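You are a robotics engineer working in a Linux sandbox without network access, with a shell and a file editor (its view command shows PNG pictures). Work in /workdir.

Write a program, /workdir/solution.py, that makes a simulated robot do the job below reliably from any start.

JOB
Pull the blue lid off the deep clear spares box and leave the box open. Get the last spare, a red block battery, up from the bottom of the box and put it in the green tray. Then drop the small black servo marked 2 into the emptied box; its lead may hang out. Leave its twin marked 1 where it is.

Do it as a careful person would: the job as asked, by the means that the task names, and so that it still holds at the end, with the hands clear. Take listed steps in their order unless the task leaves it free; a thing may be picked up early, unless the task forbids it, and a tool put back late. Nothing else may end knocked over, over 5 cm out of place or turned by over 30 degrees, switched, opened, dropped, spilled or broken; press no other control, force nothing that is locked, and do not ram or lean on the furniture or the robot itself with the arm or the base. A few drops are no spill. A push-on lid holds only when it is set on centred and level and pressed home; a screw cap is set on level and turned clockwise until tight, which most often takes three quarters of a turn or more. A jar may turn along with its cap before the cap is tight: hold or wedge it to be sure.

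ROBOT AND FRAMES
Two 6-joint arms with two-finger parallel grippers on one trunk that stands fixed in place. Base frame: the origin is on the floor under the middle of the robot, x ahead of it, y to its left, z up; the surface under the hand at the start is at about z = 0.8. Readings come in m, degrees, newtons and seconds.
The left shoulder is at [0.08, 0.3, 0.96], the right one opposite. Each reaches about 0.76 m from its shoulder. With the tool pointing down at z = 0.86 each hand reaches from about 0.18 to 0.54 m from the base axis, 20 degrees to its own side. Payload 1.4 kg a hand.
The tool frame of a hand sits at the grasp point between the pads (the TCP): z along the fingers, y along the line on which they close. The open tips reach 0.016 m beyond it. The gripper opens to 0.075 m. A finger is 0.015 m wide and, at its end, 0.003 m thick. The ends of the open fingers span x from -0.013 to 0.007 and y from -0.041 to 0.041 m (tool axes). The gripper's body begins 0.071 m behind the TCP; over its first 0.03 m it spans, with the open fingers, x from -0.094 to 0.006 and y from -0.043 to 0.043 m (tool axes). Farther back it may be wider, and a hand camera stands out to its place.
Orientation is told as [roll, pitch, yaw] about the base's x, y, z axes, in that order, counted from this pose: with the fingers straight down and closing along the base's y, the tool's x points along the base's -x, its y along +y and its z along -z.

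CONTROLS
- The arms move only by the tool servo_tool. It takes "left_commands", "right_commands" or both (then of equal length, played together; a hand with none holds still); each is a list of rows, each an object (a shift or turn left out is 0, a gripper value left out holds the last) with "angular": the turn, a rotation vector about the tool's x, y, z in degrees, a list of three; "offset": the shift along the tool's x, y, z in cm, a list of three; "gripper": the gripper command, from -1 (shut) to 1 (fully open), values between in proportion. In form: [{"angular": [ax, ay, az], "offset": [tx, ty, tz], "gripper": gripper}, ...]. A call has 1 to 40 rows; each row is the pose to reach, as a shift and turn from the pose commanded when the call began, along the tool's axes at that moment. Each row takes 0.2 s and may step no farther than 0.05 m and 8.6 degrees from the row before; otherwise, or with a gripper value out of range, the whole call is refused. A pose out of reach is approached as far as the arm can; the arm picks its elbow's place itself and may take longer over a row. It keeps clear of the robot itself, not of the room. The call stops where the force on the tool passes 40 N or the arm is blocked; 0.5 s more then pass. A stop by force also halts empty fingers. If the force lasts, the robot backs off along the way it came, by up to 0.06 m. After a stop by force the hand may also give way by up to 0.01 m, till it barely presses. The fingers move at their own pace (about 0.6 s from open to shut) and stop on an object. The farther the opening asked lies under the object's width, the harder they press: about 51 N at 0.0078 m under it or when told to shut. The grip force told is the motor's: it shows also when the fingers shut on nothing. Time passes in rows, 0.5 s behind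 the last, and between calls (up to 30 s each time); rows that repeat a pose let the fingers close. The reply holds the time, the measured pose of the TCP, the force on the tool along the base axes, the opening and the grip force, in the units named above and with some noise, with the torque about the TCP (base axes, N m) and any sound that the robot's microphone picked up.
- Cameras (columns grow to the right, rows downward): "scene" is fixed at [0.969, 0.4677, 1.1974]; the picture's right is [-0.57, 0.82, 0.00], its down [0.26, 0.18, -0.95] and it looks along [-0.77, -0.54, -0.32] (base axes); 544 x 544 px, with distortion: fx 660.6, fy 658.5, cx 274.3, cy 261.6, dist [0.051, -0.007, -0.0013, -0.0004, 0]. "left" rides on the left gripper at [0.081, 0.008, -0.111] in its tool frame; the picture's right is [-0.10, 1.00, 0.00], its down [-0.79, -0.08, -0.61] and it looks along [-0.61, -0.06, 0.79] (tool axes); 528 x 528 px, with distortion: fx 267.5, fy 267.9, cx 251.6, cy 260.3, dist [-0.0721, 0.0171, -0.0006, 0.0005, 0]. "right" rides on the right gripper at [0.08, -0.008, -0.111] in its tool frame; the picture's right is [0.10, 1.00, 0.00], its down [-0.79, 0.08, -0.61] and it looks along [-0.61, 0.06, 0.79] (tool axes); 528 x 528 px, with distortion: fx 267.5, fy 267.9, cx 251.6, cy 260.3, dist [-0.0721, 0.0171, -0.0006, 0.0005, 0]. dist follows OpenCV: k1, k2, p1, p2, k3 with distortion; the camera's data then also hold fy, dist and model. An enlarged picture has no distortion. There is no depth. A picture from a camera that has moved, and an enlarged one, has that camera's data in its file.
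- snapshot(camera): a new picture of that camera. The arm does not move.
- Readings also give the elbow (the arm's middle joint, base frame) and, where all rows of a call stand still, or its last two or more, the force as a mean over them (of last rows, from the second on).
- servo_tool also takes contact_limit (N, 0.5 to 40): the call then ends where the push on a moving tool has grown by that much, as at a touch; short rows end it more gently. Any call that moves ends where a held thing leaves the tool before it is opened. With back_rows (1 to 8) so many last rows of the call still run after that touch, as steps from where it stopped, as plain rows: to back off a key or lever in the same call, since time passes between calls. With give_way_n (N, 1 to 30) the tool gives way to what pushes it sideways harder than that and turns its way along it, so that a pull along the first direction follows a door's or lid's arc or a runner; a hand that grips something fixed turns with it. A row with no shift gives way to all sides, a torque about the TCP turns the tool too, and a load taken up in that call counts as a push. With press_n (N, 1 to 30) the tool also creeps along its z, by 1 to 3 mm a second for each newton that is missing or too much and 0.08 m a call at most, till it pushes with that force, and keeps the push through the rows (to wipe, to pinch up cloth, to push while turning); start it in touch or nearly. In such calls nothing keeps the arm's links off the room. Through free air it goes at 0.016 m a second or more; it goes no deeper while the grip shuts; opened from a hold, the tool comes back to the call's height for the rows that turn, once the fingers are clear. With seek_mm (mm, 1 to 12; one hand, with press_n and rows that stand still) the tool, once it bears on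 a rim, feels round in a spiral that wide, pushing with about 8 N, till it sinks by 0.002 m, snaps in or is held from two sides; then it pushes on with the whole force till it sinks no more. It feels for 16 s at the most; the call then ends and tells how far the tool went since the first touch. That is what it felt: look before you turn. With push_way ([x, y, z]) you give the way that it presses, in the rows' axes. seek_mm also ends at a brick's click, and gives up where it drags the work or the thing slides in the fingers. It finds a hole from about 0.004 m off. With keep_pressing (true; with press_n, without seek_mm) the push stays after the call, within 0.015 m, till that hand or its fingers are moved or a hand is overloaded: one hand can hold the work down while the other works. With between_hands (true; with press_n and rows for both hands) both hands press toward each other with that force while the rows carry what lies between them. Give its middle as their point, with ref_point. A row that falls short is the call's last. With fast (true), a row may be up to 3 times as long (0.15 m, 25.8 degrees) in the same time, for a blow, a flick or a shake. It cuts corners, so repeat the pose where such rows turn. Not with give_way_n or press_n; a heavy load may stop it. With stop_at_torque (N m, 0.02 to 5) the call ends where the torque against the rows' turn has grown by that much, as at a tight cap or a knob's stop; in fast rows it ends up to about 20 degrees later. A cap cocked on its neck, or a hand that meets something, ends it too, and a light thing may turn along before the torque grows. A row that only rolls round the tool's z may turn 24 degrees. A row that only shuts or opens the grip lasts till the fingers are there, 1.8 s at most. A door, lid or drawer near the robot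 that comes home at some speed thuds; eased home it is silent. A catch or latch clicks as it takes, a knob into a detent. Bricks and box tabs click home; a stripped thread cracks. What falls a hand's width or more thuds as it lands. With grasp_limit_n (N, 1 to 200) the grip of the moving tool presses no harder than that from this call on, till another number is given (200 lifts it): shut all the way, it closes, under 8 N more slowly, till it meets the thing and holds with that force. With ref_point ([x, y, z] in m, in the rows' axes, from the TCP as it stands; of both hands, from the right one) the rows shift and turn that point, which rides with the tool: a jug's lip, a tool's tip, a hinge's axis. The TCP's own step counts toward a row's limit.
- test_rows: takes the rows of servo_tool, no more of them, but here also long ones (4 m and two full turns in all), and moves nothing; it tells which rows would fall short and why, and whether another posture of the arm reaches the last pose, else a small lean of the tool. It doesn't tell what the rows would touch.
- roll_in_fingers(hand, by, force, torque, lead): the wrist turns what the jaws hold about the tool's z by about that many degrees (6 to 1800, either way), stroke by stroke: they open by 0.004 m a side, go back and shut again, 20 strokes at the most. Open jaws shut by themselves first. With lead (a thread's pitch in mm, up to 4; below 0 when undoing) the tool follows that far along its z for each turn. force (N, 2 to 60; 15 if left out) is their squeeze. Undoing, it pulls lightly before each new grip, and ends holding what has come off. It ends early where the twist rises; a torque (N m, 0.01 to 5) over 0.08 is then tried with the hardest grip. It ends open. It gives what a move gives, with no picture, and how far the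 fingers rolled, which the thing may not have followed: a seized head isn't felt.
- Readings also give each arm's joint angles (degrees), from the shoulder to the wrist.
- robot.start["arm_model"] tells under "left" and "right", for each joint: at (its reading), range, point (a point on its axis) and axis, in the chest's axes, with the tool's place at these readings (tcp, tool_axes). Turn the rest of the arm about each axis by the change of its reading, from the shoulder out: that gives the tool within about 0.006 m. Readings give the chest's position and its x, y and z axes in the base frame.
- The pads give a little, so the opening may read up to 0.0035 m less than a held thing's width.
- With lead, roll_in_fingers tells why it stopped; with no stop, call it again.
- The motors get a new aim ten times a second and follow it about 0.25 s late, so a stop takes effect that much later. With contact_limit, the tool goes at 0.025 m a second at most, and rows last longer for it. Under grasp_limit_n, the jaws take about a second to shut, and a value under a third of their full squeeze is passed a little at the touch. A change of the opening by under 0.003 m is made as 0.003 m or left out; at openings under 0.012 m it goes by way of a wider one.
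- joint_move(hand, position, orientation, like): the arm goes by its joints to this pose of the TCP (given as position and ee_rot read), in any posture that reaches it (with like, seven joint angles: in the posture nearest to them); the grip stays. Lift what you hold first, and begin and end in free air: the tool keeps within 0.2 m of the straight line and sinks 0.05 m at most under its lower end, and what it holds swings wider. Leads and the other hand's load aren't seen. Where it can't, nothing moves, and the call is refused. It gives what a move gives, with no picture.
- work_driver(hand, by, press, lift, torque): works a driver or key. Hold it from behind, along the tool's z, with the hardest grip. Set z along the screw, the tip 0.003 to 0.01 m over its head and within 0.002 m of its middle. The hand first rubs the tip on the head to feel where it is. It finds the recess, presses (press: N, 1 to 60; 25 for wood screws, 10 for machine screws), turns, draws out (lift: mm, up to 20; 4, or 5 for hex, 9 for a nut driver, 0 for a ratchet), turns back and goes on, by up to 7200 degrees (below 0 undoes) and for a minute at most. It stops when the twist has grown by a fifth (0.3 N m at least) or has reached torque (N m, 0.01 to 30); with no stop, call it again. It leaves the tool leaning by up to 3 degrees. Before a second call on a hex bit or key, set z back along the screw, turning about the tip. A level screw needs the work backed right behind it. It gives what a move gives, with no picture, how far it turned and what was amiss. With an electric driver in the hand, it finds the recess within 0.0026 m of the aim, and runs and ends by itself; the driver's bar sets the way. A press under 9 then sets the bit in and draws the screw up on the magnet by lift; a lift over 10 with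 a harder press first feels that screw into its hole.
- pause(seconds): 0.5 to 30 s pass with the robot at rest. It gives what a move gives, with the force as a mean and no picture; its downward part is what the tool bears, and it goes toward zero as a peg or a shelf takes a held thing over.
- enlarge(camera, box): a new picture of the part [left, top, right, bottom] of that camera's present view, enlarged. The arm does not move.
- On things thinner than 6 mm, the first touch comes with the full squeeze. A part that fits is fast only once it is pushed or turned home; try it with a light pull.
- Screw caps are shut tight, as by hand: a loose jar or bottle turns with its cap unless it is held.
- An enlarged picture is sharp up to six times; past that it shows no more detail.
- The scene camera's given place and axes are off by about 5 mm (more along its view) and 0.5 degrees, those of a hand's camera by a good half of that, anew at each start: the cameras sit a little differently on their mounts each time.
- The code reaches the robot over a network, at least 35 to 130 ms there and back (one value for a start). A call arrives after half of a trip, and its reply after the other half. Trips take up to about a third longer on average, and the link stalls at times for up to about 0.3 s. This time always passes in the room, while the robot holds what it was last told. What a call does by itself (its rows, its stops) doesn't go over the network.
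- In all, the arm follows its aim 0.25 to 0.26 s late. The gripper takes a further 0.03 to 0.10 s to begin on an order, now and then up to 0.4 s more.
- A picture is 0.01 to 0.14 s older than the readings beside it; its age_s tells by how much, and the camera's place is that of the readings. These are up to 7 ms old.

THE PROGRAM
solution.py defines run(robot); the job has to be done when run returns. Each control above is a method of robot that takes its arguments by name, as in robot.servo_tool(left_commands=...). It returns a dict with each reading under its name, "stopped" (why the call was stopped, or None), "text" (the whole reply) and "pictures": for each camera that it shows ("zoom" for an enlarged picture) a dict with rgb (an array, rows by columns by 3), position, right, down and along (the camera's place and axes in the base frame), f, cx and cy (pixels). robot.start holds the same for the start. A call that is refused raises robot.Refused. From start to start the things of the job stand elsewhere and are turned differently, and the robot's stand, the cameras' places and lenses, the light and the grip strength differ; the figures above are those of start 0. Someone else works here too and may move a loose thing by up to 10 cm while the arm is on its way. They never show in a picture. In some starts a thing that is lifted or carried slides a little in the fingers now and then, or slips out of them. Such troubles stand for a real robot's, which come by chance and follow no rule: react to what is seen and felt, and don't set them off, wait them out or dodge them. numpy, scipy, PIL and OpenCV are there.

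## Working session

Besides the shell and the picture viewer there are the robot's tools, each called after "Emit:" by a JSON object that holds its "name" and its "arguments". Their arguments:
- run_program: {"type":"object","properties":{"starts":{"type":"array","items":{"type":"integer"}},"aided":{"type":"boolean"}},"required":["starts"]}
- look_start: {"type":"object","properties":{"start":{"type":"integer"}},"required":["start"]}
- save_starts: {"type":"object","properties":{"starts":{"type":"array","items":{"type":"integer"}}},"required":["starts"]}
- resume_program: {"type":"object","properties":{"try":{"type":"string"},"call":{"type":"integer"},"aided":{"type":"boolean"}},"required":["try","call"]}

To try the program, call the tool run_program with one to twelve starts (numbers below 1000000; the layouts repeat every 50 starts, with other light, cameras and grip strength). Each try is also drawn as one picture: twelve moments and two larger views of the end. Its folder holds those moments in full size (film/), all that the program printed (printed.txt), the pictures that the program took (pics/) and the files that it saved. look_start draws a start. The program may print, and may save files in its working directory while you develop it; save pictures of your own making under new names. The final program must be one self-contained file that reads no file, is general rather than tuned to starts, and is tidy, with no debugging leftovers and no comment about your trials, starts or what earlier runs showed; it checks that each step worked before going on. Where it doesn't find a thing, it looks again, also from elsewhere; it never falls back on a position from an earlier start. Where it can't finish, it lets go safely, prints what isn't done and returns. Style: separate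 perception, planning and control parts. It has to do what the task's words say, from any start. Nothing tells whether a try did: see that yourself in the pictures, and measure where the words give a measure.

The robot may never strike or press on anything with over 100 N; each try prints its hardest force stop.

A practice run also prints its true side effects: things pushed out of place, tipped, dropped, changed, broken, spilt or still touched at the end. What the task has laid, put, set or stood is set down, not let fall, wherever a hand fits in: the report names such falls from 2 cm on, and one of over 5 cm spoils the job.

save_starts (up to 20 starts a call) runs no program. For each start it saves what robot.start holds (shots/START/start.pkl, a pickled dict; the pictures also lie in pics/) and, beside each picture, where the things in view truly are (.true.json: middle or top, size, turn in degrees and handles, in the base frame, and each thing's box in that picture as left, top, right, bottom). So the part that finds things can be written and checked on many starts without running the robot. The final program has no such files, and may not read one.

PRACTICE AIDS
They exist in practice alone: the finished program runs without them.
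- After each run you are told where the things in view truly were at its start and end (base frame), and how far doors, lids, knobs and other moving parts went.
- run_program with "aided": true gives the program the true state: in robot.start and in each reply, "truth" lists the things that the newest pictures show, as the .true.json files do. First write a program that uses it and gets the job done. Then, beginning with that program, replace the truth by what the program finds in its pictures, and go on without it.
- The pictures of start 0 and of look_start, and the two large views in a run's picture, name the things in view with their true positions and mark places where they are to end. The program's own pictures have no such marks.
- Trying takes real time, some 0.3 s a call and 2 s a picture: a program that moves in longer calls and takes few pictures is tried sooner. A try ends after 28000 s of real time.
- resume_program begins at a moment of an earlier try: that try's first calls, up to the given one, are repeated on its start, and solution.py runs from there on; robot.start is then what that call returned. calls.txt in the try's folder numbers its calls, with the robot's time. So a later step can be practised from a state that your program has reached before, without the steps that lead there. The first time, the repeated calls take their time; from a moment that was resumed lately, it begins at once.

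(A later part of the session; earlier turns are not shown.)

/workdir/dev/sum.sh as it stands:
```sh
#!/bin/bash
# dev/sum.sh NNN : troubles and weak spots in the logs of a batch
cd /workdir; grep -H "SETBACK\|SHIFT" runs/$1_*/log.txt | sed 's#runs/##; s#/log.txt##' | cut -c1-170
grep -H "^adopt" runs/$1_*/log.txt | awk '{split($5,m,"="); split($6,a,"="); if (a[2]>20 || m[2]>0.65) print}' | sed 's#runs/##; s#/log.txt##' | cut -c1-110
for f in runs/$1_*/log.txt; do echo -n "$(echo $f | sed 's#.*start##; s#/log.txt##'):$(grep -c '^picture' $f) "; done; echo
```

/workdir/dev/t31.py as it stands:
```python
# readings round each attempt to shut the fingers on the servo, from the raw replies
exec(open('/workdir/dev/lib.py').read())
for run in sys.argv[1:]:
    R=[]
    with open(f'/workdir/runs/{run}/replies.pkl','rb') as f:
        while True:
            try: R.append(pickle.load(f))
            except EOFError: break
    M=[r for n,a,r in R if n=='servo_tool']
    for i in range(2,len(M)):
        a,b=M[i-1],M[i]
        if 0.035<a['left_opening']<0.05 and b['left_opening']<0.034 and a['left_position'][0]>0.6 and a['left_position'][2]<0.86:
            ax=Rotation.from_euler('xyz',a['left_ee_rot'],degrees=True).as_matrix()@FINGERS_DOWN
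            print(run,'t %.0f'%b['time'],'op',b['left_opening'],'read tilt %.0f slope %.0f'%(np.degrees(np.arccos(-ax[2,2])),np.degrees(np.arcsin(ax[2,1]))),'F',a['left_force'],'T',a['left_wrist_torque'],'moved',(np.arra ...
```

Emit:
{"name": "run_program", "arguments": {"starts": [2010,2022,2038,2040,2045,2002,2052,2060,2046,2016,2025,2069]}}

```text
start 2010: the program ran to its end; ended at 269 s after 147 calls; force stops 0; side effects: none; picture: runs/047_start2010/film.png
truly, at the start (base frame, m): spares box middle [0.48, -0.15, 0.83], turned -90.0 degrees; block battery middle [0.48, -0.18, 0.828], turned -90.0 degrees; passed parts tray top [0.423, 0.121, 0.803], turned 97.0 degrees; number two micro servo middle [0.735, 0.048, 0.806], turned -39.0 degrees; lid middle [0.48, -0.15, 0.859], turned -90.0 degrees; passed parts tray middle [0.423, 0.121, 0.811], turned 97.0 degrees; brass standoff middle [0.647, 0.333, 0.802], turned -50.0 degrees; wire offcut middle [0.65, -0.361, 0.801], turned -80.0 degrees; small nylon gear middle [0.68, 0.27, 0.804], turned -90.0 degrees; splitter board middle [0.665, -0.175, 0.804], turned -102.0 degrees; power bank middle [0.661, 0.087, 0.807], turned -84.0 degrees; splitter board middle [0.74, -0.25, 0.804], turned -82.0 degrees; cable tie middle [0.666, -0.035, 0.802], turned 91.0 degrees; battery pack middle [0.685, 0.55, 0.829], turned -80.0 degrees; big speed controller middle [0.735, 0.129, 0.805], turned -63.0 degrees; motor wire middle [0.721, 0.089, 0.803]
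truly, at the end (base frame, m): spares box middle [0.48, -0.139, 0.83], turned -90.0 degrees; block battery middle [0.422, 0.122, 0.828], turned -141.0 degrees; passed parts tray top [0.423, 0.121, 0.803], turned 97.0 degrees; number two micro servo middle [0.478, -0.123, 0.815], turned -28.0 degrees; servo lead middle [0.472, -0.175, 0.842]; lid middle [0.572, 0.252, 0.808], turned -59.0 degrees; passed parts tray middle [0.423, 0.121, 0.811], turned 97.0 degrees; number two servo plug middle [0.509, -0.14, 0.81], turned 30.0 degrees; number two servo shaft middle [0.489, -0.112, 0.808], turned to 20.0 degrees (shut -90.0, open 90.0); small nylon gear middle [0.68, 0.27, 0.804], turned -90.0 degrees
truly, parts that move: number two servo shaft turns from -90 (shut) to 90 (open) degrees: 20 at the start, 20 to 20 on the way, 20 at the end; big controller brake switch slides from 0 (shut) to 2 (open) mm: 0 at the start, 0 to 0 on the way, 0 at the end; number one servo shaft turns from -90 (shut) to 90 (open) degrees: -35 at the start, -35 to -35 on the way, -35 at the end
The job is done.

start 2022: the program ran to its end; ended at 282 s after 155 calls; force stops 0; side effects: none; picture: runs/047_start2022/film.png
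truly, at the start (base frame, m): spares box middle [0.48, -0.15, 0.83], turned -90.0 degrees; block battery middle [0.48, -0.18, 0.828], turned -90.0 degrees; passed parts tray top [0.454, 0.046, 0.803], turned -86.0 degrees; number two micro servo middle [0.735, 0.048, 0.806], turned -39.0 degrees; lid middle [0.48, -0.15, 0.859], turned -90.0 degrees; brass standoff middle [0.647, 0.333, 0.802], turned -50.0 degrees; passed parts tray middle [0.454, 0.046, 0.811], turned -86.0 degrees; small nylon gear middle [0.68, 0.27, 0.804], turned -90.0 degrees; splitter board middle [0.665, -0.175, 0.804], turned -102.0 degrees; power bank middle [0.661, 0.087, 0.807], turned -84.0 degrees; splitter board middle [0.74, -0.25, 0.804], turned -82.0 degrees; cable tie middle [0.666, -0.035, 0.802], turned 91.0 degrees; big speed controller middle [0.735, 0.129, 0.805], turned -63.0 degrees; battery pack middle [0.685, 0.55, 0.829], turned -80.0 degrees; motor wire middle [0.721, 0.089, 0.803]; capacitor wire middle [0.733, 0.106, 0.802]
truly, at the end (base frame, m): spares box middle [0.479, -0.139, 0.83], turned -90.0 degrees; block battery middle [0.45, 0.045, 0.828], turned -140.0 degrees; passed parts tray top [0.454, 0.046, 0.803], turned -86.0 degrees; number two micro servo middle [0.463, -0.132, 0.817], turned -9.0 degrees; servo lead middle [0.476, -0.201, 0.839]; lid middle [0.554, 0.258, 0.808], turned -60.0 degrees; number two servo plug middle [0.552, -0.198, 0.802], turned -21.0 degrees; brass standoff middle [0.647, 0.333, 0.802], turned -50.0 degrees; number two servo shaft middle [0.468, -0.118, 0.809], turned to 20.0 degrees (shut -90.0, open 90.0); small nylon gear middle [0.68, 0.27, 0.804], turned -90.0 degrees; passed parts tray middle [0.454, 0.046,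 0.811], turned -86.0 degrees; soldering iron middle [0.773, -0.48, 0.84], turned -90.0 degrees; splitter board middle [0.665, -0.175, 0.804], turned -102.0 degrees
truly, parts that move: number two servo shaft turns from -90 (shut) to 90 (open) degrees: 20 at the start, 20 to 20 on the way, 20 at the end; big controller brake switch slides from 0 (shut) to 2 (open) mm: 0 at the start, 0 to 0 on the way, 0 at the end; number one servo shaft turns from -90 (shut) to 90 (open) degrees: -35 at the start, -35 to -35 on the way, -35 at the end
Setback: the servo does not show under the hand.
The job is done.

start 2038: the program ran to its end; ended at 313 s after 169 calls; force stops 0; side effects: none; picture: runs/047_start2038/film.png
truly, at the start (base frame, m): spares box middle [0.48, -0.15, 0.83], turned -90.0 degrees; block battery middle [0.48, -0.18, 0.828], turned -90.0 degrees; passed parts tray top [0.454, 0.115, 0.803], turned -143.0 degrees; number two micro servo middle [0.735, 0.048, 0.806], turned -39.0 degrees; lid middle [0.48, -0.15, 0.859], turned -90.0 degrees; passed parts tray middle [0.454, 0.115, 0.811], turned -143.0 degrees; brass standoff middle [0.647, 0.333, 0.802], turned -50.0 degrees; wire offcut middle [0.65, -0.361, 0.801], turned -80.0 degrees; small nylon gear middle [0.68, 0.27, 0.804], turned -90.0 degrees; splitter board middle [0.665, -0.175, 0.804], turned -102.0 degrees; wire offcut middle [0.685, -0.381, 0.801], turned -30.0 degrees; servo holder middle [0.685, 0.41, 0.808], turned -90.0 degrees; power bank middle [0.661, 0.087, 0.807], turned -84.0 degrees; splitter board middle [0.74, -0.25, 0.804], turned -82.0 degrees; cable tie middle [0.666, -0.035, 0.802], turned 91.0 degrees; soldering iron middle [0.773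, -0.48, 0.84], turned -90.0 degrees
truly, at the end (base frame, m): spares box middle [0.478, -0.14, 0.83], turned -90.0 degrees; block battery middle [0.456, 0.117, 0.828], turned -131.0 degrees; passed parts tray top [0.454, 0.115, 0.803], turned -143.0 degrees; number two micro servo middle [0.481, -0.132, 0.813], turned -13.0 degrees; lid middle [0.587, 0.27, 0.808], turned -60.0 degrees; servo lead middle [0.493, -0.194, 0.847]; passed parts tray middle [0.454, 0.115, 0.811], turned -143.0 degrees; servo holder middle [0.685, 0.41, 0.808], turned -90.0 degrees; number two servo plug middle [0.563, -0.188, 0.806], turned -11.0 degrees; number two servo shaft middle [0.49, -0.118, 0.808], turned to 20.0 degrees (shut -90.0, open 90.0); battery pack middle [0.685, 0.55, 0.829], turned -80.0 degrees; small nylon gear middle [0.68, 0.27, 0.804], turned -90.0 degrees; battery pack middle [0.658, 0.608, 0.807], turned -104.0 degrees; wire offcut middle [0.685, -0.381, 0.801], turned -30.0 degrees
truly, parts that move: number two servo shaft turns from -90 (shut) to 90 (open) degrees: 20 at the start, 20 to 20 on the way, 20 at the end; pulse knob turns from 0 (shut) to 270 (open) degrees: 67.5 at the start, 67.5 to 67.5 on the way, 67.5 at the end; big controller brake switch slides from 0 (shut) to 2 (open) mm: 0 at the start, 0 to 0 on the way, 0 at the end; number one servo shaft turns from -90 (shut) to 90 (open) degrees: -35 at the start, -35 to -35 on the way, -35 at the end
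Setback: found no way to reach into the tray.
The job is done.

start 2040: the program ran to its end; ended at 251 s after 141 calls; force stops 0; side effects: none; picture: runs/047_start2040/film.png
truly, at the start (base frame, m): spares box middle [0.48, -0.15, 0.83], turned -90.0 degrees; block battery middle [0.48, -0.18, 0.828], turned -90.0 degrees; passed parts tray top [0.432, 0.134, 0.803], turned -124.0 degrees; number two micro servo middle [0.735, 0.048, 0.806], turned -39.0 degrees; lid middle [0.48, -0.15, 0.859], turned -90.0 degrees; passed parts tray middle [0.432, 0.134, 0.811], turned -124.0 degrees; brass standoff middle [0.647, 0.333, 0.802], turned -50.0 degrees; small nylon gear middle [0.68, 0.27, 0.804], turned -90.0 degrees; splitter board middle [0.665, -0.175, 0.804], turned -102.0 degrees; power bank middle [0.661, 0.087, 0.807], turned -84.0 degrees; cable tie middle [0.666, -0.035, 0.802], turned 91.0 degrees; battery pack middle [0.685, 0.55, 0.829], turned -80.0 degrees; big speed controller middle [0.735, 0.129, 0.805], turned -63.0 degrees; soldering iron middle [0.773, -0.48, 0.84], turned -90.0 degrees; motor wire middle [0.721, 0.089, 0.803]; motor wire middle [0.727, 0.091, 0.804]
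truly, at the end (base frame, m): spares box middle [0.478, -0.14, 0.83], turned -90.0 degrees; block battery middle [0.432, 0.14, 0.828], turned -50.0 degrees; passed parts tray top [0.432, 0.134, 0.803], turned -124.0 degrees; number two micro servo middle [0.486, -0.133, 0.816], turned -68.0 degrees; lid middle [0.576, 0.282, 0.808], turned -60.0 degrees; servo lead middle [0.476, -0.157, 0.863]; passed parts tray middle [0.432, 0.134, 0.811], turned -124.0 degrees; number two servo plug middle [0.545, -0.181, 0.819], turned -34.0 degrees; brass standoff middle [0.647, 0.333, 0.802], turned -50.0 degrees; number two servo shaft middle [0.5, -0.134, 0.807], turned to 20.0 degrees (shut -90.0, open 90.0); small nylon gear middle [0.68, 0.27, 0.804], turned -90.0 degrees; soldering iron middle [0.773, -0.48, 0.84], turned -90.0 degrees; splitter board middle [0.665, -0.175, 0.804], turned -102.0 degrees
truly, parts that move: number two servo shaft turns from -90 (shut) to 90 (open) degrees: 20 at the start, 20 to 20 on the way, 20 at the end; big controller brake switch slides from 0 (shut) to 2 (open) mm: 0 at the start, 0 to 0 on the way, 0 at the end; number one servo shaft turns from -90 (shut) to 90 (open) degrees: -35 at the start, -35 to -35 on the way, -35 at the end
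The job is done.

start 2045: the program ran to its end; ended at 259 s after 143 calls; force stops 0; side effects: none; picture: runs/047_start2045/film.png
truly, at the start (base frame, m): spares box middle [0.48, -0.15, 0.83], turned -90.0 degrees; block battery middle [0.48, -0.18, 0.828], turned -90.0 degrees; passed parts tray top [0.489, 0.065, 0.803], turned -169.0 degrees; number two micro servo middle [0.735, 0.048, 0.806], turned -39.0 degrees; lid middle [0.48, -0.15, 0.859], turned -90.0 degrees; brass standoff middle [0.647, 0.333, 0.802], turned -50.0 degrees; passed parts tray middle [0.489, 0.065, 0.811], turned -169.0 degrees; wire offcut middle [0.65, -0.361, 0.801], turned -80.0 degrees; small nylon gear middle [0.68, 0.27, 0.804], turned -90.0 degrees; splitter board middle [0.665, -0.175, 0.804], turned -102.0 degrees; servo holder middle [0.685, 0.41, 0.808], turned -90.0 degrees; power bank middle [0.661, 0.087, 0.807], turned -84.0 degrees; splitter board middle [0.74, -0.25, 0.804], turned -82.0 degrees; cable tie middle [0.666, -0.035, 0.802], turned 91.0 degrees; battery pack middle [0.685, 0.55, 0.829], turned -80.0 degrees; big speed controller middle [0.735, 0.129, 0.805], turned -63.0 degrees
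truly, at the end (base frame, m): spares box middle [0.48, -0.139, 0.83], turned -90.0 degrees; block battery middle [0.487, 0.067, 0.828], turned -141.0 degrees; passed parts tray top [0.489, 0.065, 0.803], turned -169.0 degrees; number two micro servo middle [0.481, -0.138, 0.813], turned -14.0 degrees; lid middle [0.485, 0.271, 0.808], turned -61.0 degrees; servo lead middle [0.498, -0.186, 0.847]; brass standoff middle [0.647, 0.333, 0.802], turned -50.0 degrees; number two servo shaft middle [0.49, -0.124, 0.808], turned to 20.0 degrees (shut -90.0, open 90.0); servo holder middle [0.685, 0.41, 0.808], turned -90.0 degrees; number two servo plug middle [0.561, -0.154, 0.806], turned 8.0 degrees; passed parts tray middle [0.489, 0.065, 0.811], turned -169.0 degrees; small nylon gear middle [0.68, 0.27, 0.804], turned -90.0 degrees; soldering iron middle [0.773, -0.48, 0.84], turned -90.0 degrees
truly, parts that move: number two servo shaft turns from -90 (shut) to 90 (open) degrees: 20 at the start, 20 to 20 on the way, 20 at the end; big controller brake switch slides from 0 (shut) to 2 (open) mm: 0 at the start, 0 to 0 on the way, 0 at the end; number one servo shaft turns from -90 (shut) to 90 (open) degrees: -35 at the start, -35 to -35 on the way, -35 at the end
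The job is done.

start 2002: the program ran to its end; ended at 250 s after 140 calls; force stops 0; side effects: none; picture: runs/047_start2002/film.png
truly, at the start (base frame, m): spares box middle [0.48, -0.15, 0.83], turned -90.0 degrees; block battery middle [0.48, -0.18, 0.828], turned -90.0 degrees; passed parts tray top [0.405, 0.061, 0.803], turned -113.0 degrees; number two micro servo middle [0.735, 0.048, 0.806], turned -39.0 degrees; lid middle [0.48, -0.15, 0.859], turned -90.0 degrees; passed parts tray middle [0.405, 0.061, 0.811], turned -113.0 degrees; small nylon gear middle [0.68, 0.27, 0.804], turned -90.0 degrees; splitter board middle [0.665, -0.175, 0.804], turned -102.0 degrees; wire offcut middle [0.685, -0.381, 0.801], turned -30.0 degrees; power bank middle [0.661, 0.087, 0.807], turned -84.0 degrees; splitter board middle [0.74, -0.25, 0.804], turned -82.0 degrees; cable tie middle [0.666, -0.035, 0.802], turned 91.0 degrees; battery pack middle [0.685, 0.55, 0.829], turned -80.0 degrees; big speed controller middle [0.735, 0.129, 0.805], turned -63.0 degrees; soldering iron middle [0.773, -0.48, 0.84], turned -90.0 degrees; motor wire middle [0.721, 0.089, 0.803]
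truly, at the end (base frame, m): spares box middle [0.479, -0.141, 0.83], turned -90.0 degrees; block battery middle [0.402, 0.061, 0.828], turned -39.0 degrees; passed parts tray top [0.405, 0.061, 0.803], turned -113.0 degrees; number two micro servo middle [0.492, -0.155, 0.813], turned -21.0 degrees; servo lead middle [0.493, -0.211, 0.835]; lid middle [0.549, 0.237, 0.808], turned -60.0 degrees; number two servo shaft middle [0.502, -0.143, 0.808], turned to 20.0 degrees (shut -90.0, open 90.0); number two servo plug middle [0.566, -0.192, 0.802], turned -8.0 degrees; passed parts tray middle [0.405, 0.061, 0.811], turned -113.0 degrees; wire offcut middle [0.685, -0.381, 0.801], turned -30.0 degrees; small nylon gear middle [0.68, 0.27, 0.804], turned -90.0 degrees; soldering iron middle [0.773, -0.48, 0.84], turned -90.0 degrees
truly, parts that move: number two servo shaft turns from -90 (shut) to 90 (open) degrees: 20 at the start, 20 to 20 on the way, 20 at the end; big controller brake switch slides from 0 (shut) to 2 (open) mm: 0 at the start, 0 to 0 on the way, 0 at the end; number one servo shaft turns from -90 (shut) to 90 (open) degrees: -35 at the start, -35 to -35 on the way, -35 at the end
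The job is done.

start 2052: the program ran to its end; ended at 253 s after 144 calls; force stops 0; side effects: none; picture: runs/047_start2052/film.png
truly, at the start (base frame, m): spares box middle [0.48, -0.15, 0.83], turned -90.0 degrees; block battery middle [0.48, -0.18, 0.828], turned -90.0 degrees; passed parts tray top [0.405, 0.061, 0.803], turned -113.0 degrees; number two micro servo middle [0.735, 0.048, 0.806], turned -39.0 degrees; lid middle [0.48, -0.15, 0.859], turned -90.0 degrees; passed parts tray middle [0.405, 0.061, 0.811], turned -113.0 degrees; small nylon gear middle [0.68, 0.27, 0.804], turned -90.0 degrees; splitter board middle [0.665, -0.175, 0.804], turned -102.0 degrees; power bank middle [0.661, 0.087, 0.807], turned -84.0 degrees; splitter board middle [0.74, -0.25, 0.804], turned -82.0 degrees; cable tie middle [0.666, -0.035, 0.802], turned 91.0 degrees; big speed controller middle [0.735, 0.129, 0.805], turned -63.0 degrees; battery pack middle [0.685, 0.55, 0.829], turned -80.0 degrees; motor wire middle [0.721, 0.089, 0.803]; motor wire middle [0.727, 0.091, 0.804]; battery pack middle [0.658, 0.608, 0.807], turned -104.0 degrees
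truly, at the end (base frame, m): spares box middle [0.479, -0.139, 0.83], turned -90.0 degrees; block battery middle [0.403, 0.061, 0.828], turned -40.0 degrees; passed parts tray top [0.405, 0.061, 0.803], turned -113.0 degrees; number two micro servo middle [0.484, -0.142, 0.813], turned -16.0 degrees; servo lead middle [0.494, -0.201, 0.846]; lid middle [0.548, 0.236, 0.808], turned -60.0 degrees; number two servo plug middle [0.565, -0.19, 0.806], turned -9.0 degrees; number two servo shaft middle [0.493, -0.129, 0.808], turned to 20.0 degrees (shut -90.0, open 90.0); passed parts tray middle [0.405, 0.061, 0.811], turned -113.0 degrees; small nylon gear middle [0.68, 0.27, 0.804], turned -90.0 degrees; soldering iron middle [0.773, -0.48, 0.84], turned -90.0 degrees
truly, parts that move: number two servo shaft turns from -90 (shut) to 90 (open) degrees: 20 at the start, 20 to 20 on the way, 20 at the end; big controller brake switch slides from 0 (shut) to 2 (open) mm: 0 at the start, 0 to 0 on the way, 0 at the end; number one servo shaft turns from -90 (shut) to 90 (open) degrees: -35 at the start, -35 to -35 on the way, -35 at the end
The job is done.

start 2060: the program ran to its end; ended at 281 s after 155 calls; force stops 0; side effects: none; picture: runs/047_start2060/film.png
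truly, at the start (base frame, m): spares box middle [0.48, -0.15, 0.83], turned -90.0 degrees; block battery middle [0.48, -0.18, 0.828], turned -90.0 degrees; passed parts tray top [0.423, 0.121, 0.803], turned 97.0 degrees; number two micro servo middle [0.735, 0.048, 0.806], turned -39.0 degrees; lid middle [0.48, -0.15, 0.859], turned -90.0 degrees; passed parts tray middle [0.423, 0.121, 0.811], turned 97.0 degrees; small nylon gear middle [0.68, 0.27, 0.804], turned -90.0 degrees; splitter board middle [0.665, -0.175, 0.804], turned -102.0 degrees; power bank middle [0.661, 0.087, 0.807], turned -84.0 degrees; splitter board middle [0.74, -0.25, 0.804], turned -82.0 degrees; cable tie middle [0.666, -0.035, 0.802], turned 91.0 degrees; big speed controller middle [0.735, 0.129, 0.805], turned -63.0 degrees; battery pack middle [0.685, 0.55, 0.829], turned -80.0 degrees; motor wire middle [0.721, 0.089, 0.803]; motor wire middle [0.727, 0.091, 0.804]; capacitor wire middle [0.736, 0.106, 0.803]
truly, at the end (base frame, m): spares box middle [0.479, -0.141, 0.83], turned -89.0 degrees; block battery middle [0.427, 0.126, 0.828], turned -130.0 degrees; passed parts tray top [0.423, 0.121, 0.803], turned 97.0 degrees; number two micro servo middle [0.486, -0.127, 0.812], turned -3.0 degrees; lid middle [0.517, -0.372, 0.808], turned -120.0 degrees; servo lead middle [0.502, -0.182, 0.841]; passed parts tray middle [0.423, 0.121, 0.811], turned 97.0 degrees; number two servo shaft middle [0.492, -0.111, 0.809], turned to 20.0 degrees (shut -90.0, open 90.0); number two servo plug middle [0.57, -0.158, 0.807], turned 5.0 degrees; small nylon gear middle [0.68, 0.27, 0.804], turned -90.0 degrees; soldering iron middle [0.773, -0.48, 0.84], turned -90.0 degrees
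truly, parts that move: number two servo shaft turns from -90 (shut) to 90 (open) degrees: 20 at the start, 20 to 20 on the way, 20 at the end; big controller brake switch slides from 0 (shut) to 2 (open) mm: 0 at the start, 0 to 0 on the way, 0 at the end; number one servo shaft turns from -90 (shut) to 90 (open) degrees: -35 at the start, -35 to -35 on the way, -35 at the end
Setback: the lid has slipped out of the left hand.
The job is done.

start 2046: the program ran to its end; ended at 274 s after 146 calls; force stops 0; side effects: none; picture: runs/047_start2046/film.png
truly, at the start (base frame, m): spares box middle [0.48, -0.1, 0.83], turned -90.0 degrees; block battery middle [0.48, -0.13, 0.828], turned -90.0 degrees; passed parts tray top [0.439, 0.116, 0.803], turned 81.0 degrees; number two micro servo middle [0.735, 0.098, 0.806], turned -39.0 degrees; passed parts tray middle [0.439, 0.116, 0.811], turned 81.0 degrees; lid middle [0.48, -0.1, 0.859], turned -90.0 degrees; brass standoff middle [0.647, 0.383, 0.802], turned -50.0 degrees; small nylon gear middle [0.68, 0.32, 0.804], turned -90.0 degrees; power bank middle [0.661, 0.137, 0.807], turned -84.0 degrees; splitter board middle [0.665, -0.125, 0.804], turned -102.0 degrees; servo holder middle [0.685, 0.46, 0.808], turned -90.0 degrees; splitter board middle [0.74, -0.2, 0.804], turned -82.0 degrees; big speed controller middle [0.735, 0.179, 0.805], turned -63.0 degrees; motor wire middle [0.721, 0.139, 0.803]; motor wire middle [0.727, 0.141, 0.804]; cable tie middle [0.666, 0.015, 0.802], turned 91.0 degrees
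truly, at the end (base frame, m): spares box middle [0.48, -0.092, 0.83], turned -89.0 degrees; block battery middle [0.44, 0.117, 0.828], turned -160.0 degrees; passed parts tray top [0.439, 0.116, 0.803], turned 81.0 degrees; number two micro servo middle [0.487, -0.094, 0.813], turned 1.0 degrees; lid middle [0.561, 0.311, 0.808], turned -60.0 degrees; servo lead middle [0.511, -0.146, 0.833]; passed parts tray middle [0.439, 0.116, 0.811], turned 81.0 degrees; brass standoff middle [0.647, 0.383, 0.802], turned -50.0 degrees; number two servo shaft middle [0.493, -0.078, 0.808], turned to 20.0 degrees (shut -90.0, open 90.0); servo holder middle [0.685, 0.46, 0.808], turned -90.0 degrees; small nylon gear middle [0.68, 0.32, 0.804], turned -90.0 degrees; number two servo plug middle [0.566, -0.095, 0.802], turned 19.0 degrees; soldering iron middle [0.773, -0.43, 0.84], turned -90.0 degrees
truly, parts that move: number two servo shaft turns from -90 (shut) to 90 (open) degrees: 20 at the start, 20 to 20 on the way, 20 at the end; big controller brake switch slides from 0 (shut) to 2 (open) mm: 0 at the start, 0 to 0 on the way, 0 at the end; number one servo shaft turns from -90 (shut) to 90 (open) degrees: -35 at the start, -35 to -35 on the way, -35 at the end
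The job is done.

start 2016: the program ran to its end; ended at 247 s after 143 calls; force stops 0; side effects: none; picture: runs/047_start2016/film.png
truly, at the start (base frame, m): spares box middle [0.43, -0.2, 0.83], turned -90.0 degrees; block battery middle [0.43, -0.23, 0.828], turned -90.0 degrees; passed parts tray top [0.461, 0.08, 0.803], turned 166.0 degrees; number two micro servo middle [0.685, -0.002, 0.806], turned -39.0 degrees; lid middle [0.43, -0.2, 0.859], turned -90.0 degrees; brass standoff middle [0.597, 0.283, 0.802], turned -50.0 degrees; passed parts tray middle [0.461, 0.08, 0.811], turned 166.0 degrees; servo holder middle [0.635, 0.36, 0.808], turned -90.0 degrees; small nylon gear middle [0.63, 0.22, 0.804], turned -90.0 degrees; battery pack middle [0.635, 0.5, 0.829], turned -80.0 degrees; splitter board middle [0.615, -0.225, 0.804], turned -102.0 degrees; battery pack middle [0.608, 0.558, 0.807], turned -104.0 degrees; power bank middle [0.611, 0.037, 0.807], turned -84.0 degrees; big speed controller middle [0.685, 0.079, 0.805], turned -63.0 degrees; sweep button middle [0.766, 0.315, 0.83], slid to -0.0 (shut 0.0, open 0.002); cable tie middle [0.616, -0.085, 0.802], turned 91.0 degrees
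truly, at the end (base frame, m): spares box middle [0.428, -0.19, 0.83], turned -89.0 degrees; block battery middle [0.464, 0.082, 0.828], turned -50.0 degrees; passed parts tray top [0.461, 0.08, 0.803], turned 166.0 degrees; number two micro servo middle [0.433, -0.169, 0.816], turned -73.0 degrees; lid middle [0.484, 0.281, 0.808], turned -61.0 degrees; servo lead middle [0.404, -0.197, 0.859]; number two servo plug middle [0.467, -0.199, 0.864], turned -14.0 degrees; number two servo shaft middle [0.447, -0.17, 0.807], turned to 20.0 degrees (shut -90.0, open 90.0); splitter board middle [0.615, -0.225, 0.804], turned -102.0 degrees; small nylon gear middle [0.63, 0.22, 0.804], turned -90.0 degrees; passed parts tray middle [0.461, 0.08, 0.811], turned 166.0 degrees; soldering iron middle [0.723, -0.53, 0.84], turned -90.0 degrees; splitter board middle [0.69, -0.3, 0.804], turned -82.0 degrees
truly, parts that move: sweep button slides from 0 (shut) to 2 (open) mm: -0 at the start, -0 to -0 on the way, -0 at the end; centre button slides from 0 (shut) to 2 (open) mm: -0 at the start, -0 to -0 on the way, -0 at the end; number two servo shaft turns from -90 (shut) to 90 (open) degrees: 20 at the start, 20 to 20 on the way, 20 at the end; big controller brake switch slides from 0 (shut) to 2 (open) mm: 0 at the start, 0 to 0 on the way, 0 at the end; number one servo shaft turns from -90 (shut) to 90 (open) degrees: -35 at the start, -35 to -35 on the way, -35 at the end; tester power switch turns from 0 (shut) to 24 (open) degrees: -0 at the start, -0 to -0 on the way, -0 at the end
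The job is done.

start 2025: the program ran to its end; ended at 273 s after 146 calls; force stops 0; side effects: none; picture: runs/047_start2025/film.png
truly, at the start (base frame, m): spares box middle [0.43, -0.2, 0.83], turned -90.0 degrees; block battery middle [0.43, -0.23, 0.828], turned -90.0 degrees; passed parts tray top [0.431, 0.185, 0.803], turned -57.0 degrees; number two micro servo middle [0.685, -0.002, 0.806], turned -39.0 degrees; passed parts tray middle [0.431, 0.185, 0.811], turned -57.0 degrees; lid middle [0.43, -0.2, 0.859], turned -90.0 degrees; brass standoff middle [0.597, 0.283, 0.802], turned -50.0 degrees; servo holder middle [0.635, 0.36, 0.808], turned -90.0 degrees; small nylon gear middle [0.63, 0.22, 0.804], turned -90.0 degrees; battery pack middle [0.635, 0.5, 0.829], turned -80.0 degrees; splitter board middle [0.615, -0.225, 0.804], turned -102.0 degrees; battery pack middle [0.608, 0.558, 0.807], turned -104.0 degrees; power bank middle [0.611, 0.037, 0.807], turned -84.0 degrees; big speed controller middle [0.685, 0.079, 0.805], turned -63.0 degrees; cable tie middle [0.616, -0.085, 0.802], turned 91.0 degrees; motor wire middle [0.671, 0.039, 0.803]
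truly, at the end (base frame, m): spares box middle [0.431, -0.187, 0.83], turned -89.0 degrees; block battery middle [0.431, 0.188, 0.828], turned -80.0 degrees; passed parts tray top [0.431, 0.185, 0.803], turned -57.0 degrees; number two micro servo middle [0.433, -0.173, 0.813], turned -11.0 degrees; lid middle [0.503, 0.396, 0.808], turned -59.0 degrees; servo lead middle [0.451, -0.227, 0.845]; passed parts tray middle [0.431, 0.185, 0.811], turned -57.0 degrees; wire offcut middle [0.6, -0.411, 0.801], turned -80.0 degrees; number two servo shaft middle [0.441, -0.158, 0.808], turned to 20.0 degrees (shut -90.0, open 90.0); number two servo plug middle [0.518, -0.199, 0.807], turned 7.0 degrees; brass standoff middle [0.597, 0.283, 0.802], turned -50.0 degrees; servo holder middle [0.635, 0.36, 0.808], turned -90.0 degrees; splitter board middle [0.615, -0.225, 0.804], turned -102.0 degrees; small nylon gear middle [0.63, 0.22, 0.804], turned -90.0 degrees; soldering iron middle [0.723, -0.53, 0.84], turned -90.0 degrees; splitter board middle [0.69, -0.3, 0.804], turned -82.0 degrees
truly, parts that move: tester power switch turns from 0 (shut) to 24 (open) degrees: -0 at the start, -0 to -0 on the way, -0 at the end; number two servo shaft turns from -90 (shut) to 90 (open) degrees: 20 at the start, 20 to 20 on the way, 20 at the end; pulse knob turns from 0 (shut) to 270 (open) degrees: 67.5 at the start, 67.5 to 67.5 on the way, 67.5 at the end; centre button slides from 0 (shut) to 2 (open) mm: -0 at the start, -0 to -0 on the way, -0 at the end; big controller brake switch slides from 0 (shut) to 2 (open) mm: 0 at the start, 0 to 0 on the way, 0 at the end; number one servo shaft turns from -90 (shut) to 90 (open) degrees: -35 at the start, -35 to -35 on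 the way, -35 at the end
The job is done.

start 2069: the program ran to its end; ended at 264 s after 147 calls; force stops 0; side effects: none; picture: runs/047_start2069/film.png
truly, at the start (base frame, m): spares box middle [0.48, -0.1, 0.83], turned -90.0 degrees; block battery middle [0.48, -0.13, 0.828], turned -90.0 degrees; passed parts tray top [0.533, 0.184, 0.803], turned -84.0 degrees; number two micro servo middle [0.735, 0.098, 0.806], turned -39.0 degrees; passed parts tray middle [0.533, 0.184, 0.811], turned -84.0 degrees; lid middle [0.48, -0.1, 0.859], turned -90.0 degrees; wire offcut middle [0.65, -0.311, 0.801], turned -80.0 degrees; brass standoff middle [0.647, 0.383, 0.802], turned -50.0 degrees; small nylon gear middle [0.68, 0.32, 0.804], turned -90.0 degrees; power bank middle [0.661, 0.137, 0.807], turned -84.0 degrees; splitter board middle [0.665, -0.125, 0.804], turned -102.0 degrees; splitter board middle [0.74, -0.2, 0.804], turned -82.0 degrees; big speed controller middle [0.735, 0.179, 0.805], turned -63.0 degrees; motor wire middle [0.721, 0.139, 0.803]; motor wire middle [0.727, 0.141, 0.804]; cable tie middle [0.666, 0.015, 0.802], turned 91.0 degrees
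truly, at the end (base frame, m): spares box middle [0.479, -0.092, 0.83], turned -90.0 degrees; block battery middle [0.532, 0.18, 0.828], turned -139.0 degrees; passed parts tray top [0.533, 0.184, 0.803], turned -84.0 degrees; number two micro servo middle [0.479, -0.093, 0.813], turned 1.0 degrees; lid middle [0.488, 0.418, 0.808], turned -60.0 degrees; passed parts tray middle [0.533, 0.184, 0.811], turned -84.0 degrees; servo lead middle [0.503, -0.148, 0.833]; brass standoff middle [0.647, 0.383, 0.802], turned -50.0 degrees; small nylon gear middle [0.68, 0.32, 0.804], turned -90.0 degrees; number two servo shaft middle [0.484, -0.077, 0.808], turned to 20.0 degrees (shut -90.0, open 90.0); number two servo plug middle [0.563, -0.104, 0.802], turned 13.0 degrees; soldering iron middle [0.773, -0.43, 0.84], turned -90.0 degrees
truly, parts that move: number two servo shaft turns from -90 (shut) to 90 (open) degrees: 20 at the start, 20 to 20 on the way, 20 at the end; sweep button slides from 0 (shut) to 2 (open) mm: -0 at the start, -0 to -0 on the way, -0 at the end; centre button slides from 0 (shut) to 2 (open) mm: -0 at the start, -0 to -0 on the way, -0 at the end; tester power switch turns from 0 (shut) to 24 (open) degrees: -0 at the start, -0 to -0 on the way, -0 at the end; big controller brake switch slides from 0 (shut) to 2 (open) mm: 0 at the start, 0 to 0 on the way, 0 at the end; number one servo shaft turns from -90 (shut) to 90 (open) degrees: -35 at the start, -35 to -35 on the way, -35 at the end
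The job is done.
```

```bash
cd /workdir && python3 dev/t31.py $(ls runs | grep ^047); dev/sum.sh 047; grep -h "servo grasp left 0.038" runs/047_*/log.txt | cut -c17-; echo; grep -B12 "SETBACK" runs/047_start2022/log.txt | cut -c1-150;  grep -B3 -A3 "battery costs\|SETBACK" runs/047_start2038/log.txt | grep -v "^picture\|box score" | cut -c1-150
```

```text
047_start2002 t 212 op 0.0268 read tilt 58 slope 6 F [-7.4, 2.0, 3.8] T [0.22, 0.41, 0.11] moved [ 0.0012 -0.0002  0.0014]
047_start2010 t 223 op 0.0274 read tilt 58 slope 10 F [-3.1, 0.3, 4.6] T [0.33, 0.71, 0.08] moved [ 0.0004 -0.0002 -0.0004]
047_start2016 t 210 op 0.0268 read tilt 55 slope -2 F [-1.0, -0.3, 5.3] T [0.51, 0.55, 0.02] moved [ 0.0002 -0.0001  0.0001]
047_start2022 t 243 op 0.0269 read tilt 59 slope -3 F [-3.2, 0.5, 4.5] T [0.39, 0.64, 0.02] moved [ 0.0001  0.     -0.0001]
047_start2025 t 234 op 0.0269 read tilt 54 slope -0 F [-6.7, 3.6, 2.6] T [0.01, 0.02, 0.0] moved [ 0.0017 -0.0003  0.001 ]
047_start2038 t 275 op 0.0268 read tilt 59 slope 9 F [-9.4, 3.4, 3.2] T [0.13, 0.22, 0.0] moved [ 0.0003 -0.0005  0.    ]
047_start2040 t 213 op 0.0272 read tilt 59 slope 7 F [-1.6, 1.2, 1.3] T [-0.01, 0.07, 0.04] moved [-0.0001 -0.0015  0.0005]
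047_start2045 t 222 op 0.027 read tilt 60 slope 3 F [-3.1, 0.0, 2.0] T [-0.02, 0.07, 0.06] moved [0.001  0.0007 0.0004]
047_start2046 t 233 op 0.027 read tilt 55 slope 4 F [-6.9, 2.5, 4.5] T [0.24, 0.34, -0.02] moved [-0.0001  0.0001  0.0002]
047_start2052 t 215 op 0.027 read tilt 58 slope 6 F [-5.1, 1.5, 0.9] T [0.02, 0.02, 0.05] moved [ 0.0006 -0.0001  0.0002]
047_start2060 t 242 op 0.0225 read tilt 58 slope 10 F [-1.6, 0.1, 3.6] T [0.27, 0.53, 0.06] moved [ 0.0024 -0.0003  0.0022]
047_start2069 t 221 op 0.0272 read tilt 58 slope 4 F [0.2, -0.2, 3.6] T [0.26, 0.46, -0.06] moved [ 0.0001  0.0001 -0.0004]
047_start2022:SETBACK the servo does not show under the hand
047_start2038:SHIFT lid [ 0.483 -0.15   0.851 89.486  0.054  0.006] -> [ 0.496 -0.14   0.851 90.759  0.061 -0.01 ]
047_start2038:SETBACK found no way to reach into the tray
047_start2060:SETBACK the lid has slipped out of the left hand
047_start2022:adopt tray right True misfit=0.67 surprise=10.6 share=0.69 h=0.0215 [ 0.4559  0.0515  0.8    94.
047_start2038:adopt tray right True misfit=0.36 surprise=24.2 share=0.94 h=0.0215 [ 0.4691  0.1345  0.8002 38.
047_start2045:adopt lid right True misfit=0.25 surprise=21.9 share=0.88 h=0.017 [ 0.4837 -0.1501  0.851  89.72
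2002:43 2010:44 2016:43 2022:50 2025:44 2038:53 2040:43 2045:44 2046:43 2052:43 2060:46 2069:44 
 0.038 cost 6.58 q [19. 79. 31. 13. 86. -8.] tip [-0.004  -0.      0.0057] closing [-0.19  0.98  0.09]
 0.038 cost 7.10 q [ 19.  79.  32.  12.  86. -12.] tip [-0.004   0.      0.0077] closing [-0.16  0.98  0.15]
 0.038 cost 6.05 q [22. 74. 39. 12. 74. -9.] tip [-0.004   0.      0.0044] closing [ 0.02  1.   -0.03]
 0.038 cost 6.38 q [ 18.  78.  32.  13.  82. -11.] tip [-0.004  -0.      0.0057] closing [-0.12  0.99  0.09]
 0.038 cost 6.37 q [18. 79. 31. 14. 82. -7.] tip [-0.004  -0.      0.0056] closing [-0.16  0.99  0.03]
 0.038 cost 5.18 q [24. 72. 43. 11. 82. -8.] tip [-0.004  -0.      0.0044] closing [-0.08  1.    0.03]
 0.038 cost 6.77 q [ 17.  78.  33.  12.  82. -15.] tip [-0.004  -0.      0.0078] closing [-0.1   0.98  0.15]
 0.038 cost 6.37 q [ 20.  78.  32.  13.  82. -11.] tip [-0.004   0.      0.0057] closing [-0.12  0.99  0.09]
 0.038 cost 6.41 q [ 19.  79.  30.  14.  82. -11.] tip [-0.004  -0.      0.0057] closing [-0.12  0.99  0.09]
 0.038 cost 6.32 q [ 15.  78.  31.  14.  78. -14.] tip [-0.004   0.      0.0057] closing [-0.12  0.99  0.09]
 0.038 cost 6.64 q [ 18.  80.  29.  15.  82. -11.] tip [-0.004   0.      0.0057] closing [-0.12  0.99  0.09]
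 0.038 cost 6.94 q [ 18.  78.  32.  12.  82. -15.] tip [-0.004   0.      0.0077] closing [-0.1   0.98  0.15]
 0.038 cost 6.63 q [ 13.  75.  38.  12.  70. -20.] tip [-0.004   0.      0.0057] closing [0.02 1.   0.09]

picture #40 ['zoom']
label [279. 317.] 0.27 0.34
label [418. 350.] 0.92 0.71
label [279. 317.] 0.27 0.34
label [418. 350.] 0.92 0.71
adopt twin left True misfit=0.09 surprise=0.1 share=1.00 h=0.012 [  0.7891   0.0604   0.8    -38.0168  -0.0015  -0.0004]
picture #41 ['zoom']
label [ 85. 234.] 0.23 0.24
label [263. 276.] 0.94 0.70
label [ 85. 234.] 0.23 0.24
label [263. 276.] 0.94 0.70
adopt twin left True misfit=0.07 surprise=0.0 share=1.00 h=0.012 [  0.7893   0.0604   0.8    -38.0153  -0.0042  -0.0016]
SETBACK the servo does not show under the hand
adopt battery right True misfit=0.36 surprise=3.6 share=1.00 h=0.046 [ 0.4934 -0.161   0.8015 89.038   0.0209 -0.0714]
battery costs [0.9227 1.0886 1.5406] [-0.      0.003   0.0392] z [ 0.0003 -0.4989 -0.8666]
150.0 r [ 0.4813 -0.1556  0.9334] F=[-1.7, -0.2, -0.6] op=0.075 gf=0.1 q=[18. 32. 75. 59. 91. -0.]  
adopt battery right True misfit=0.27 surprise=2.0 share=1.00 h=0.046 [ 0.4931 -0.161   0.8011 89.2273  0.0271 -0.0961]
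adopt box right True misfit=0.22 surprise=0.9 share=1.00 h=0.061 [ 0.4907 -0.1317  0.8    90.6783  0.0074 -0.0059]
battery costs [1.0878 1.5375 1.598 ] [-0.003  -0.      0.0392] z [ 0.5005  0.0015 -0.8657]
battery grasp right 0.0376
158.1 r [ 0.494  -0.164   0.8957] F=[1.0, -0.1, 0.1] op=0.0381 gf=0.0 q=[ 11.  40.  71.  68.  61. -77.]  
--
195.3 l [0.451  0.1322 0.9502] F=[-5.6, 2.1, -1.7] op=0.0748 gf=0.1 q=[26. 30. 73. 62. 91.  2.]  
adopt tray left True misfit=0.20 surprise=7.4 share=0.88 h=0.0215 [ 0.4682  0.1348  0.8002 38.9153  0.0882  0.0862]
SETBACK found no way to reach into the tray
199.4 l [0.3305 0.4183 0.9716] F=[3.0, -0.1, 0.9] op=0.0748 gf=0.1 q=[-20.   4. 101.  64.  89.  -3.]  
204.3 r [0.5008 0.0115 0.9216] F=[-5.8, -5.0, -2.6] op=0.0746 gf=0.1 q=[34. 46. 56. 54. 91. -0.]  
--
adopt battery right True misfit=0.16 surprise=0.3 share=1.00 h=0.046 [ 0.5355  0.0246  0.8004 60.2262 -0.0097 -0.0228]
battery costs [0.29   0.3613 0.3622] [-0.0034 -0.      0.0329] z [ 0.5734  0.0003 -0.8192]
211.2 r [0.5052 0.0144 0.9254] F=[-0.8, 0.9, 1.4] op=0.0746 gf=0.1 q=[34. 48. 52. 56. 90. -0.]  
adopt battery right True misfit=0.17 surprise=0.3 share=0.94 h=0.046 [ 0.5357  0.0243  0.8002 60.3861 -0.0134 -0.0188]
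battery costs [0.29   0.3622 0.3646] [-0.0034 -0.      0.0329] z [ 0.5734  0.0003 -0.8193]
battery grasp right 0.0376
215.6 r [0.532  0.0209 0.8869] F=[-3.5, -1.0, 2.0] op=0.0374 gf=0.1 q=[ 30.  53.  53.  49.  74. -26.]  
```

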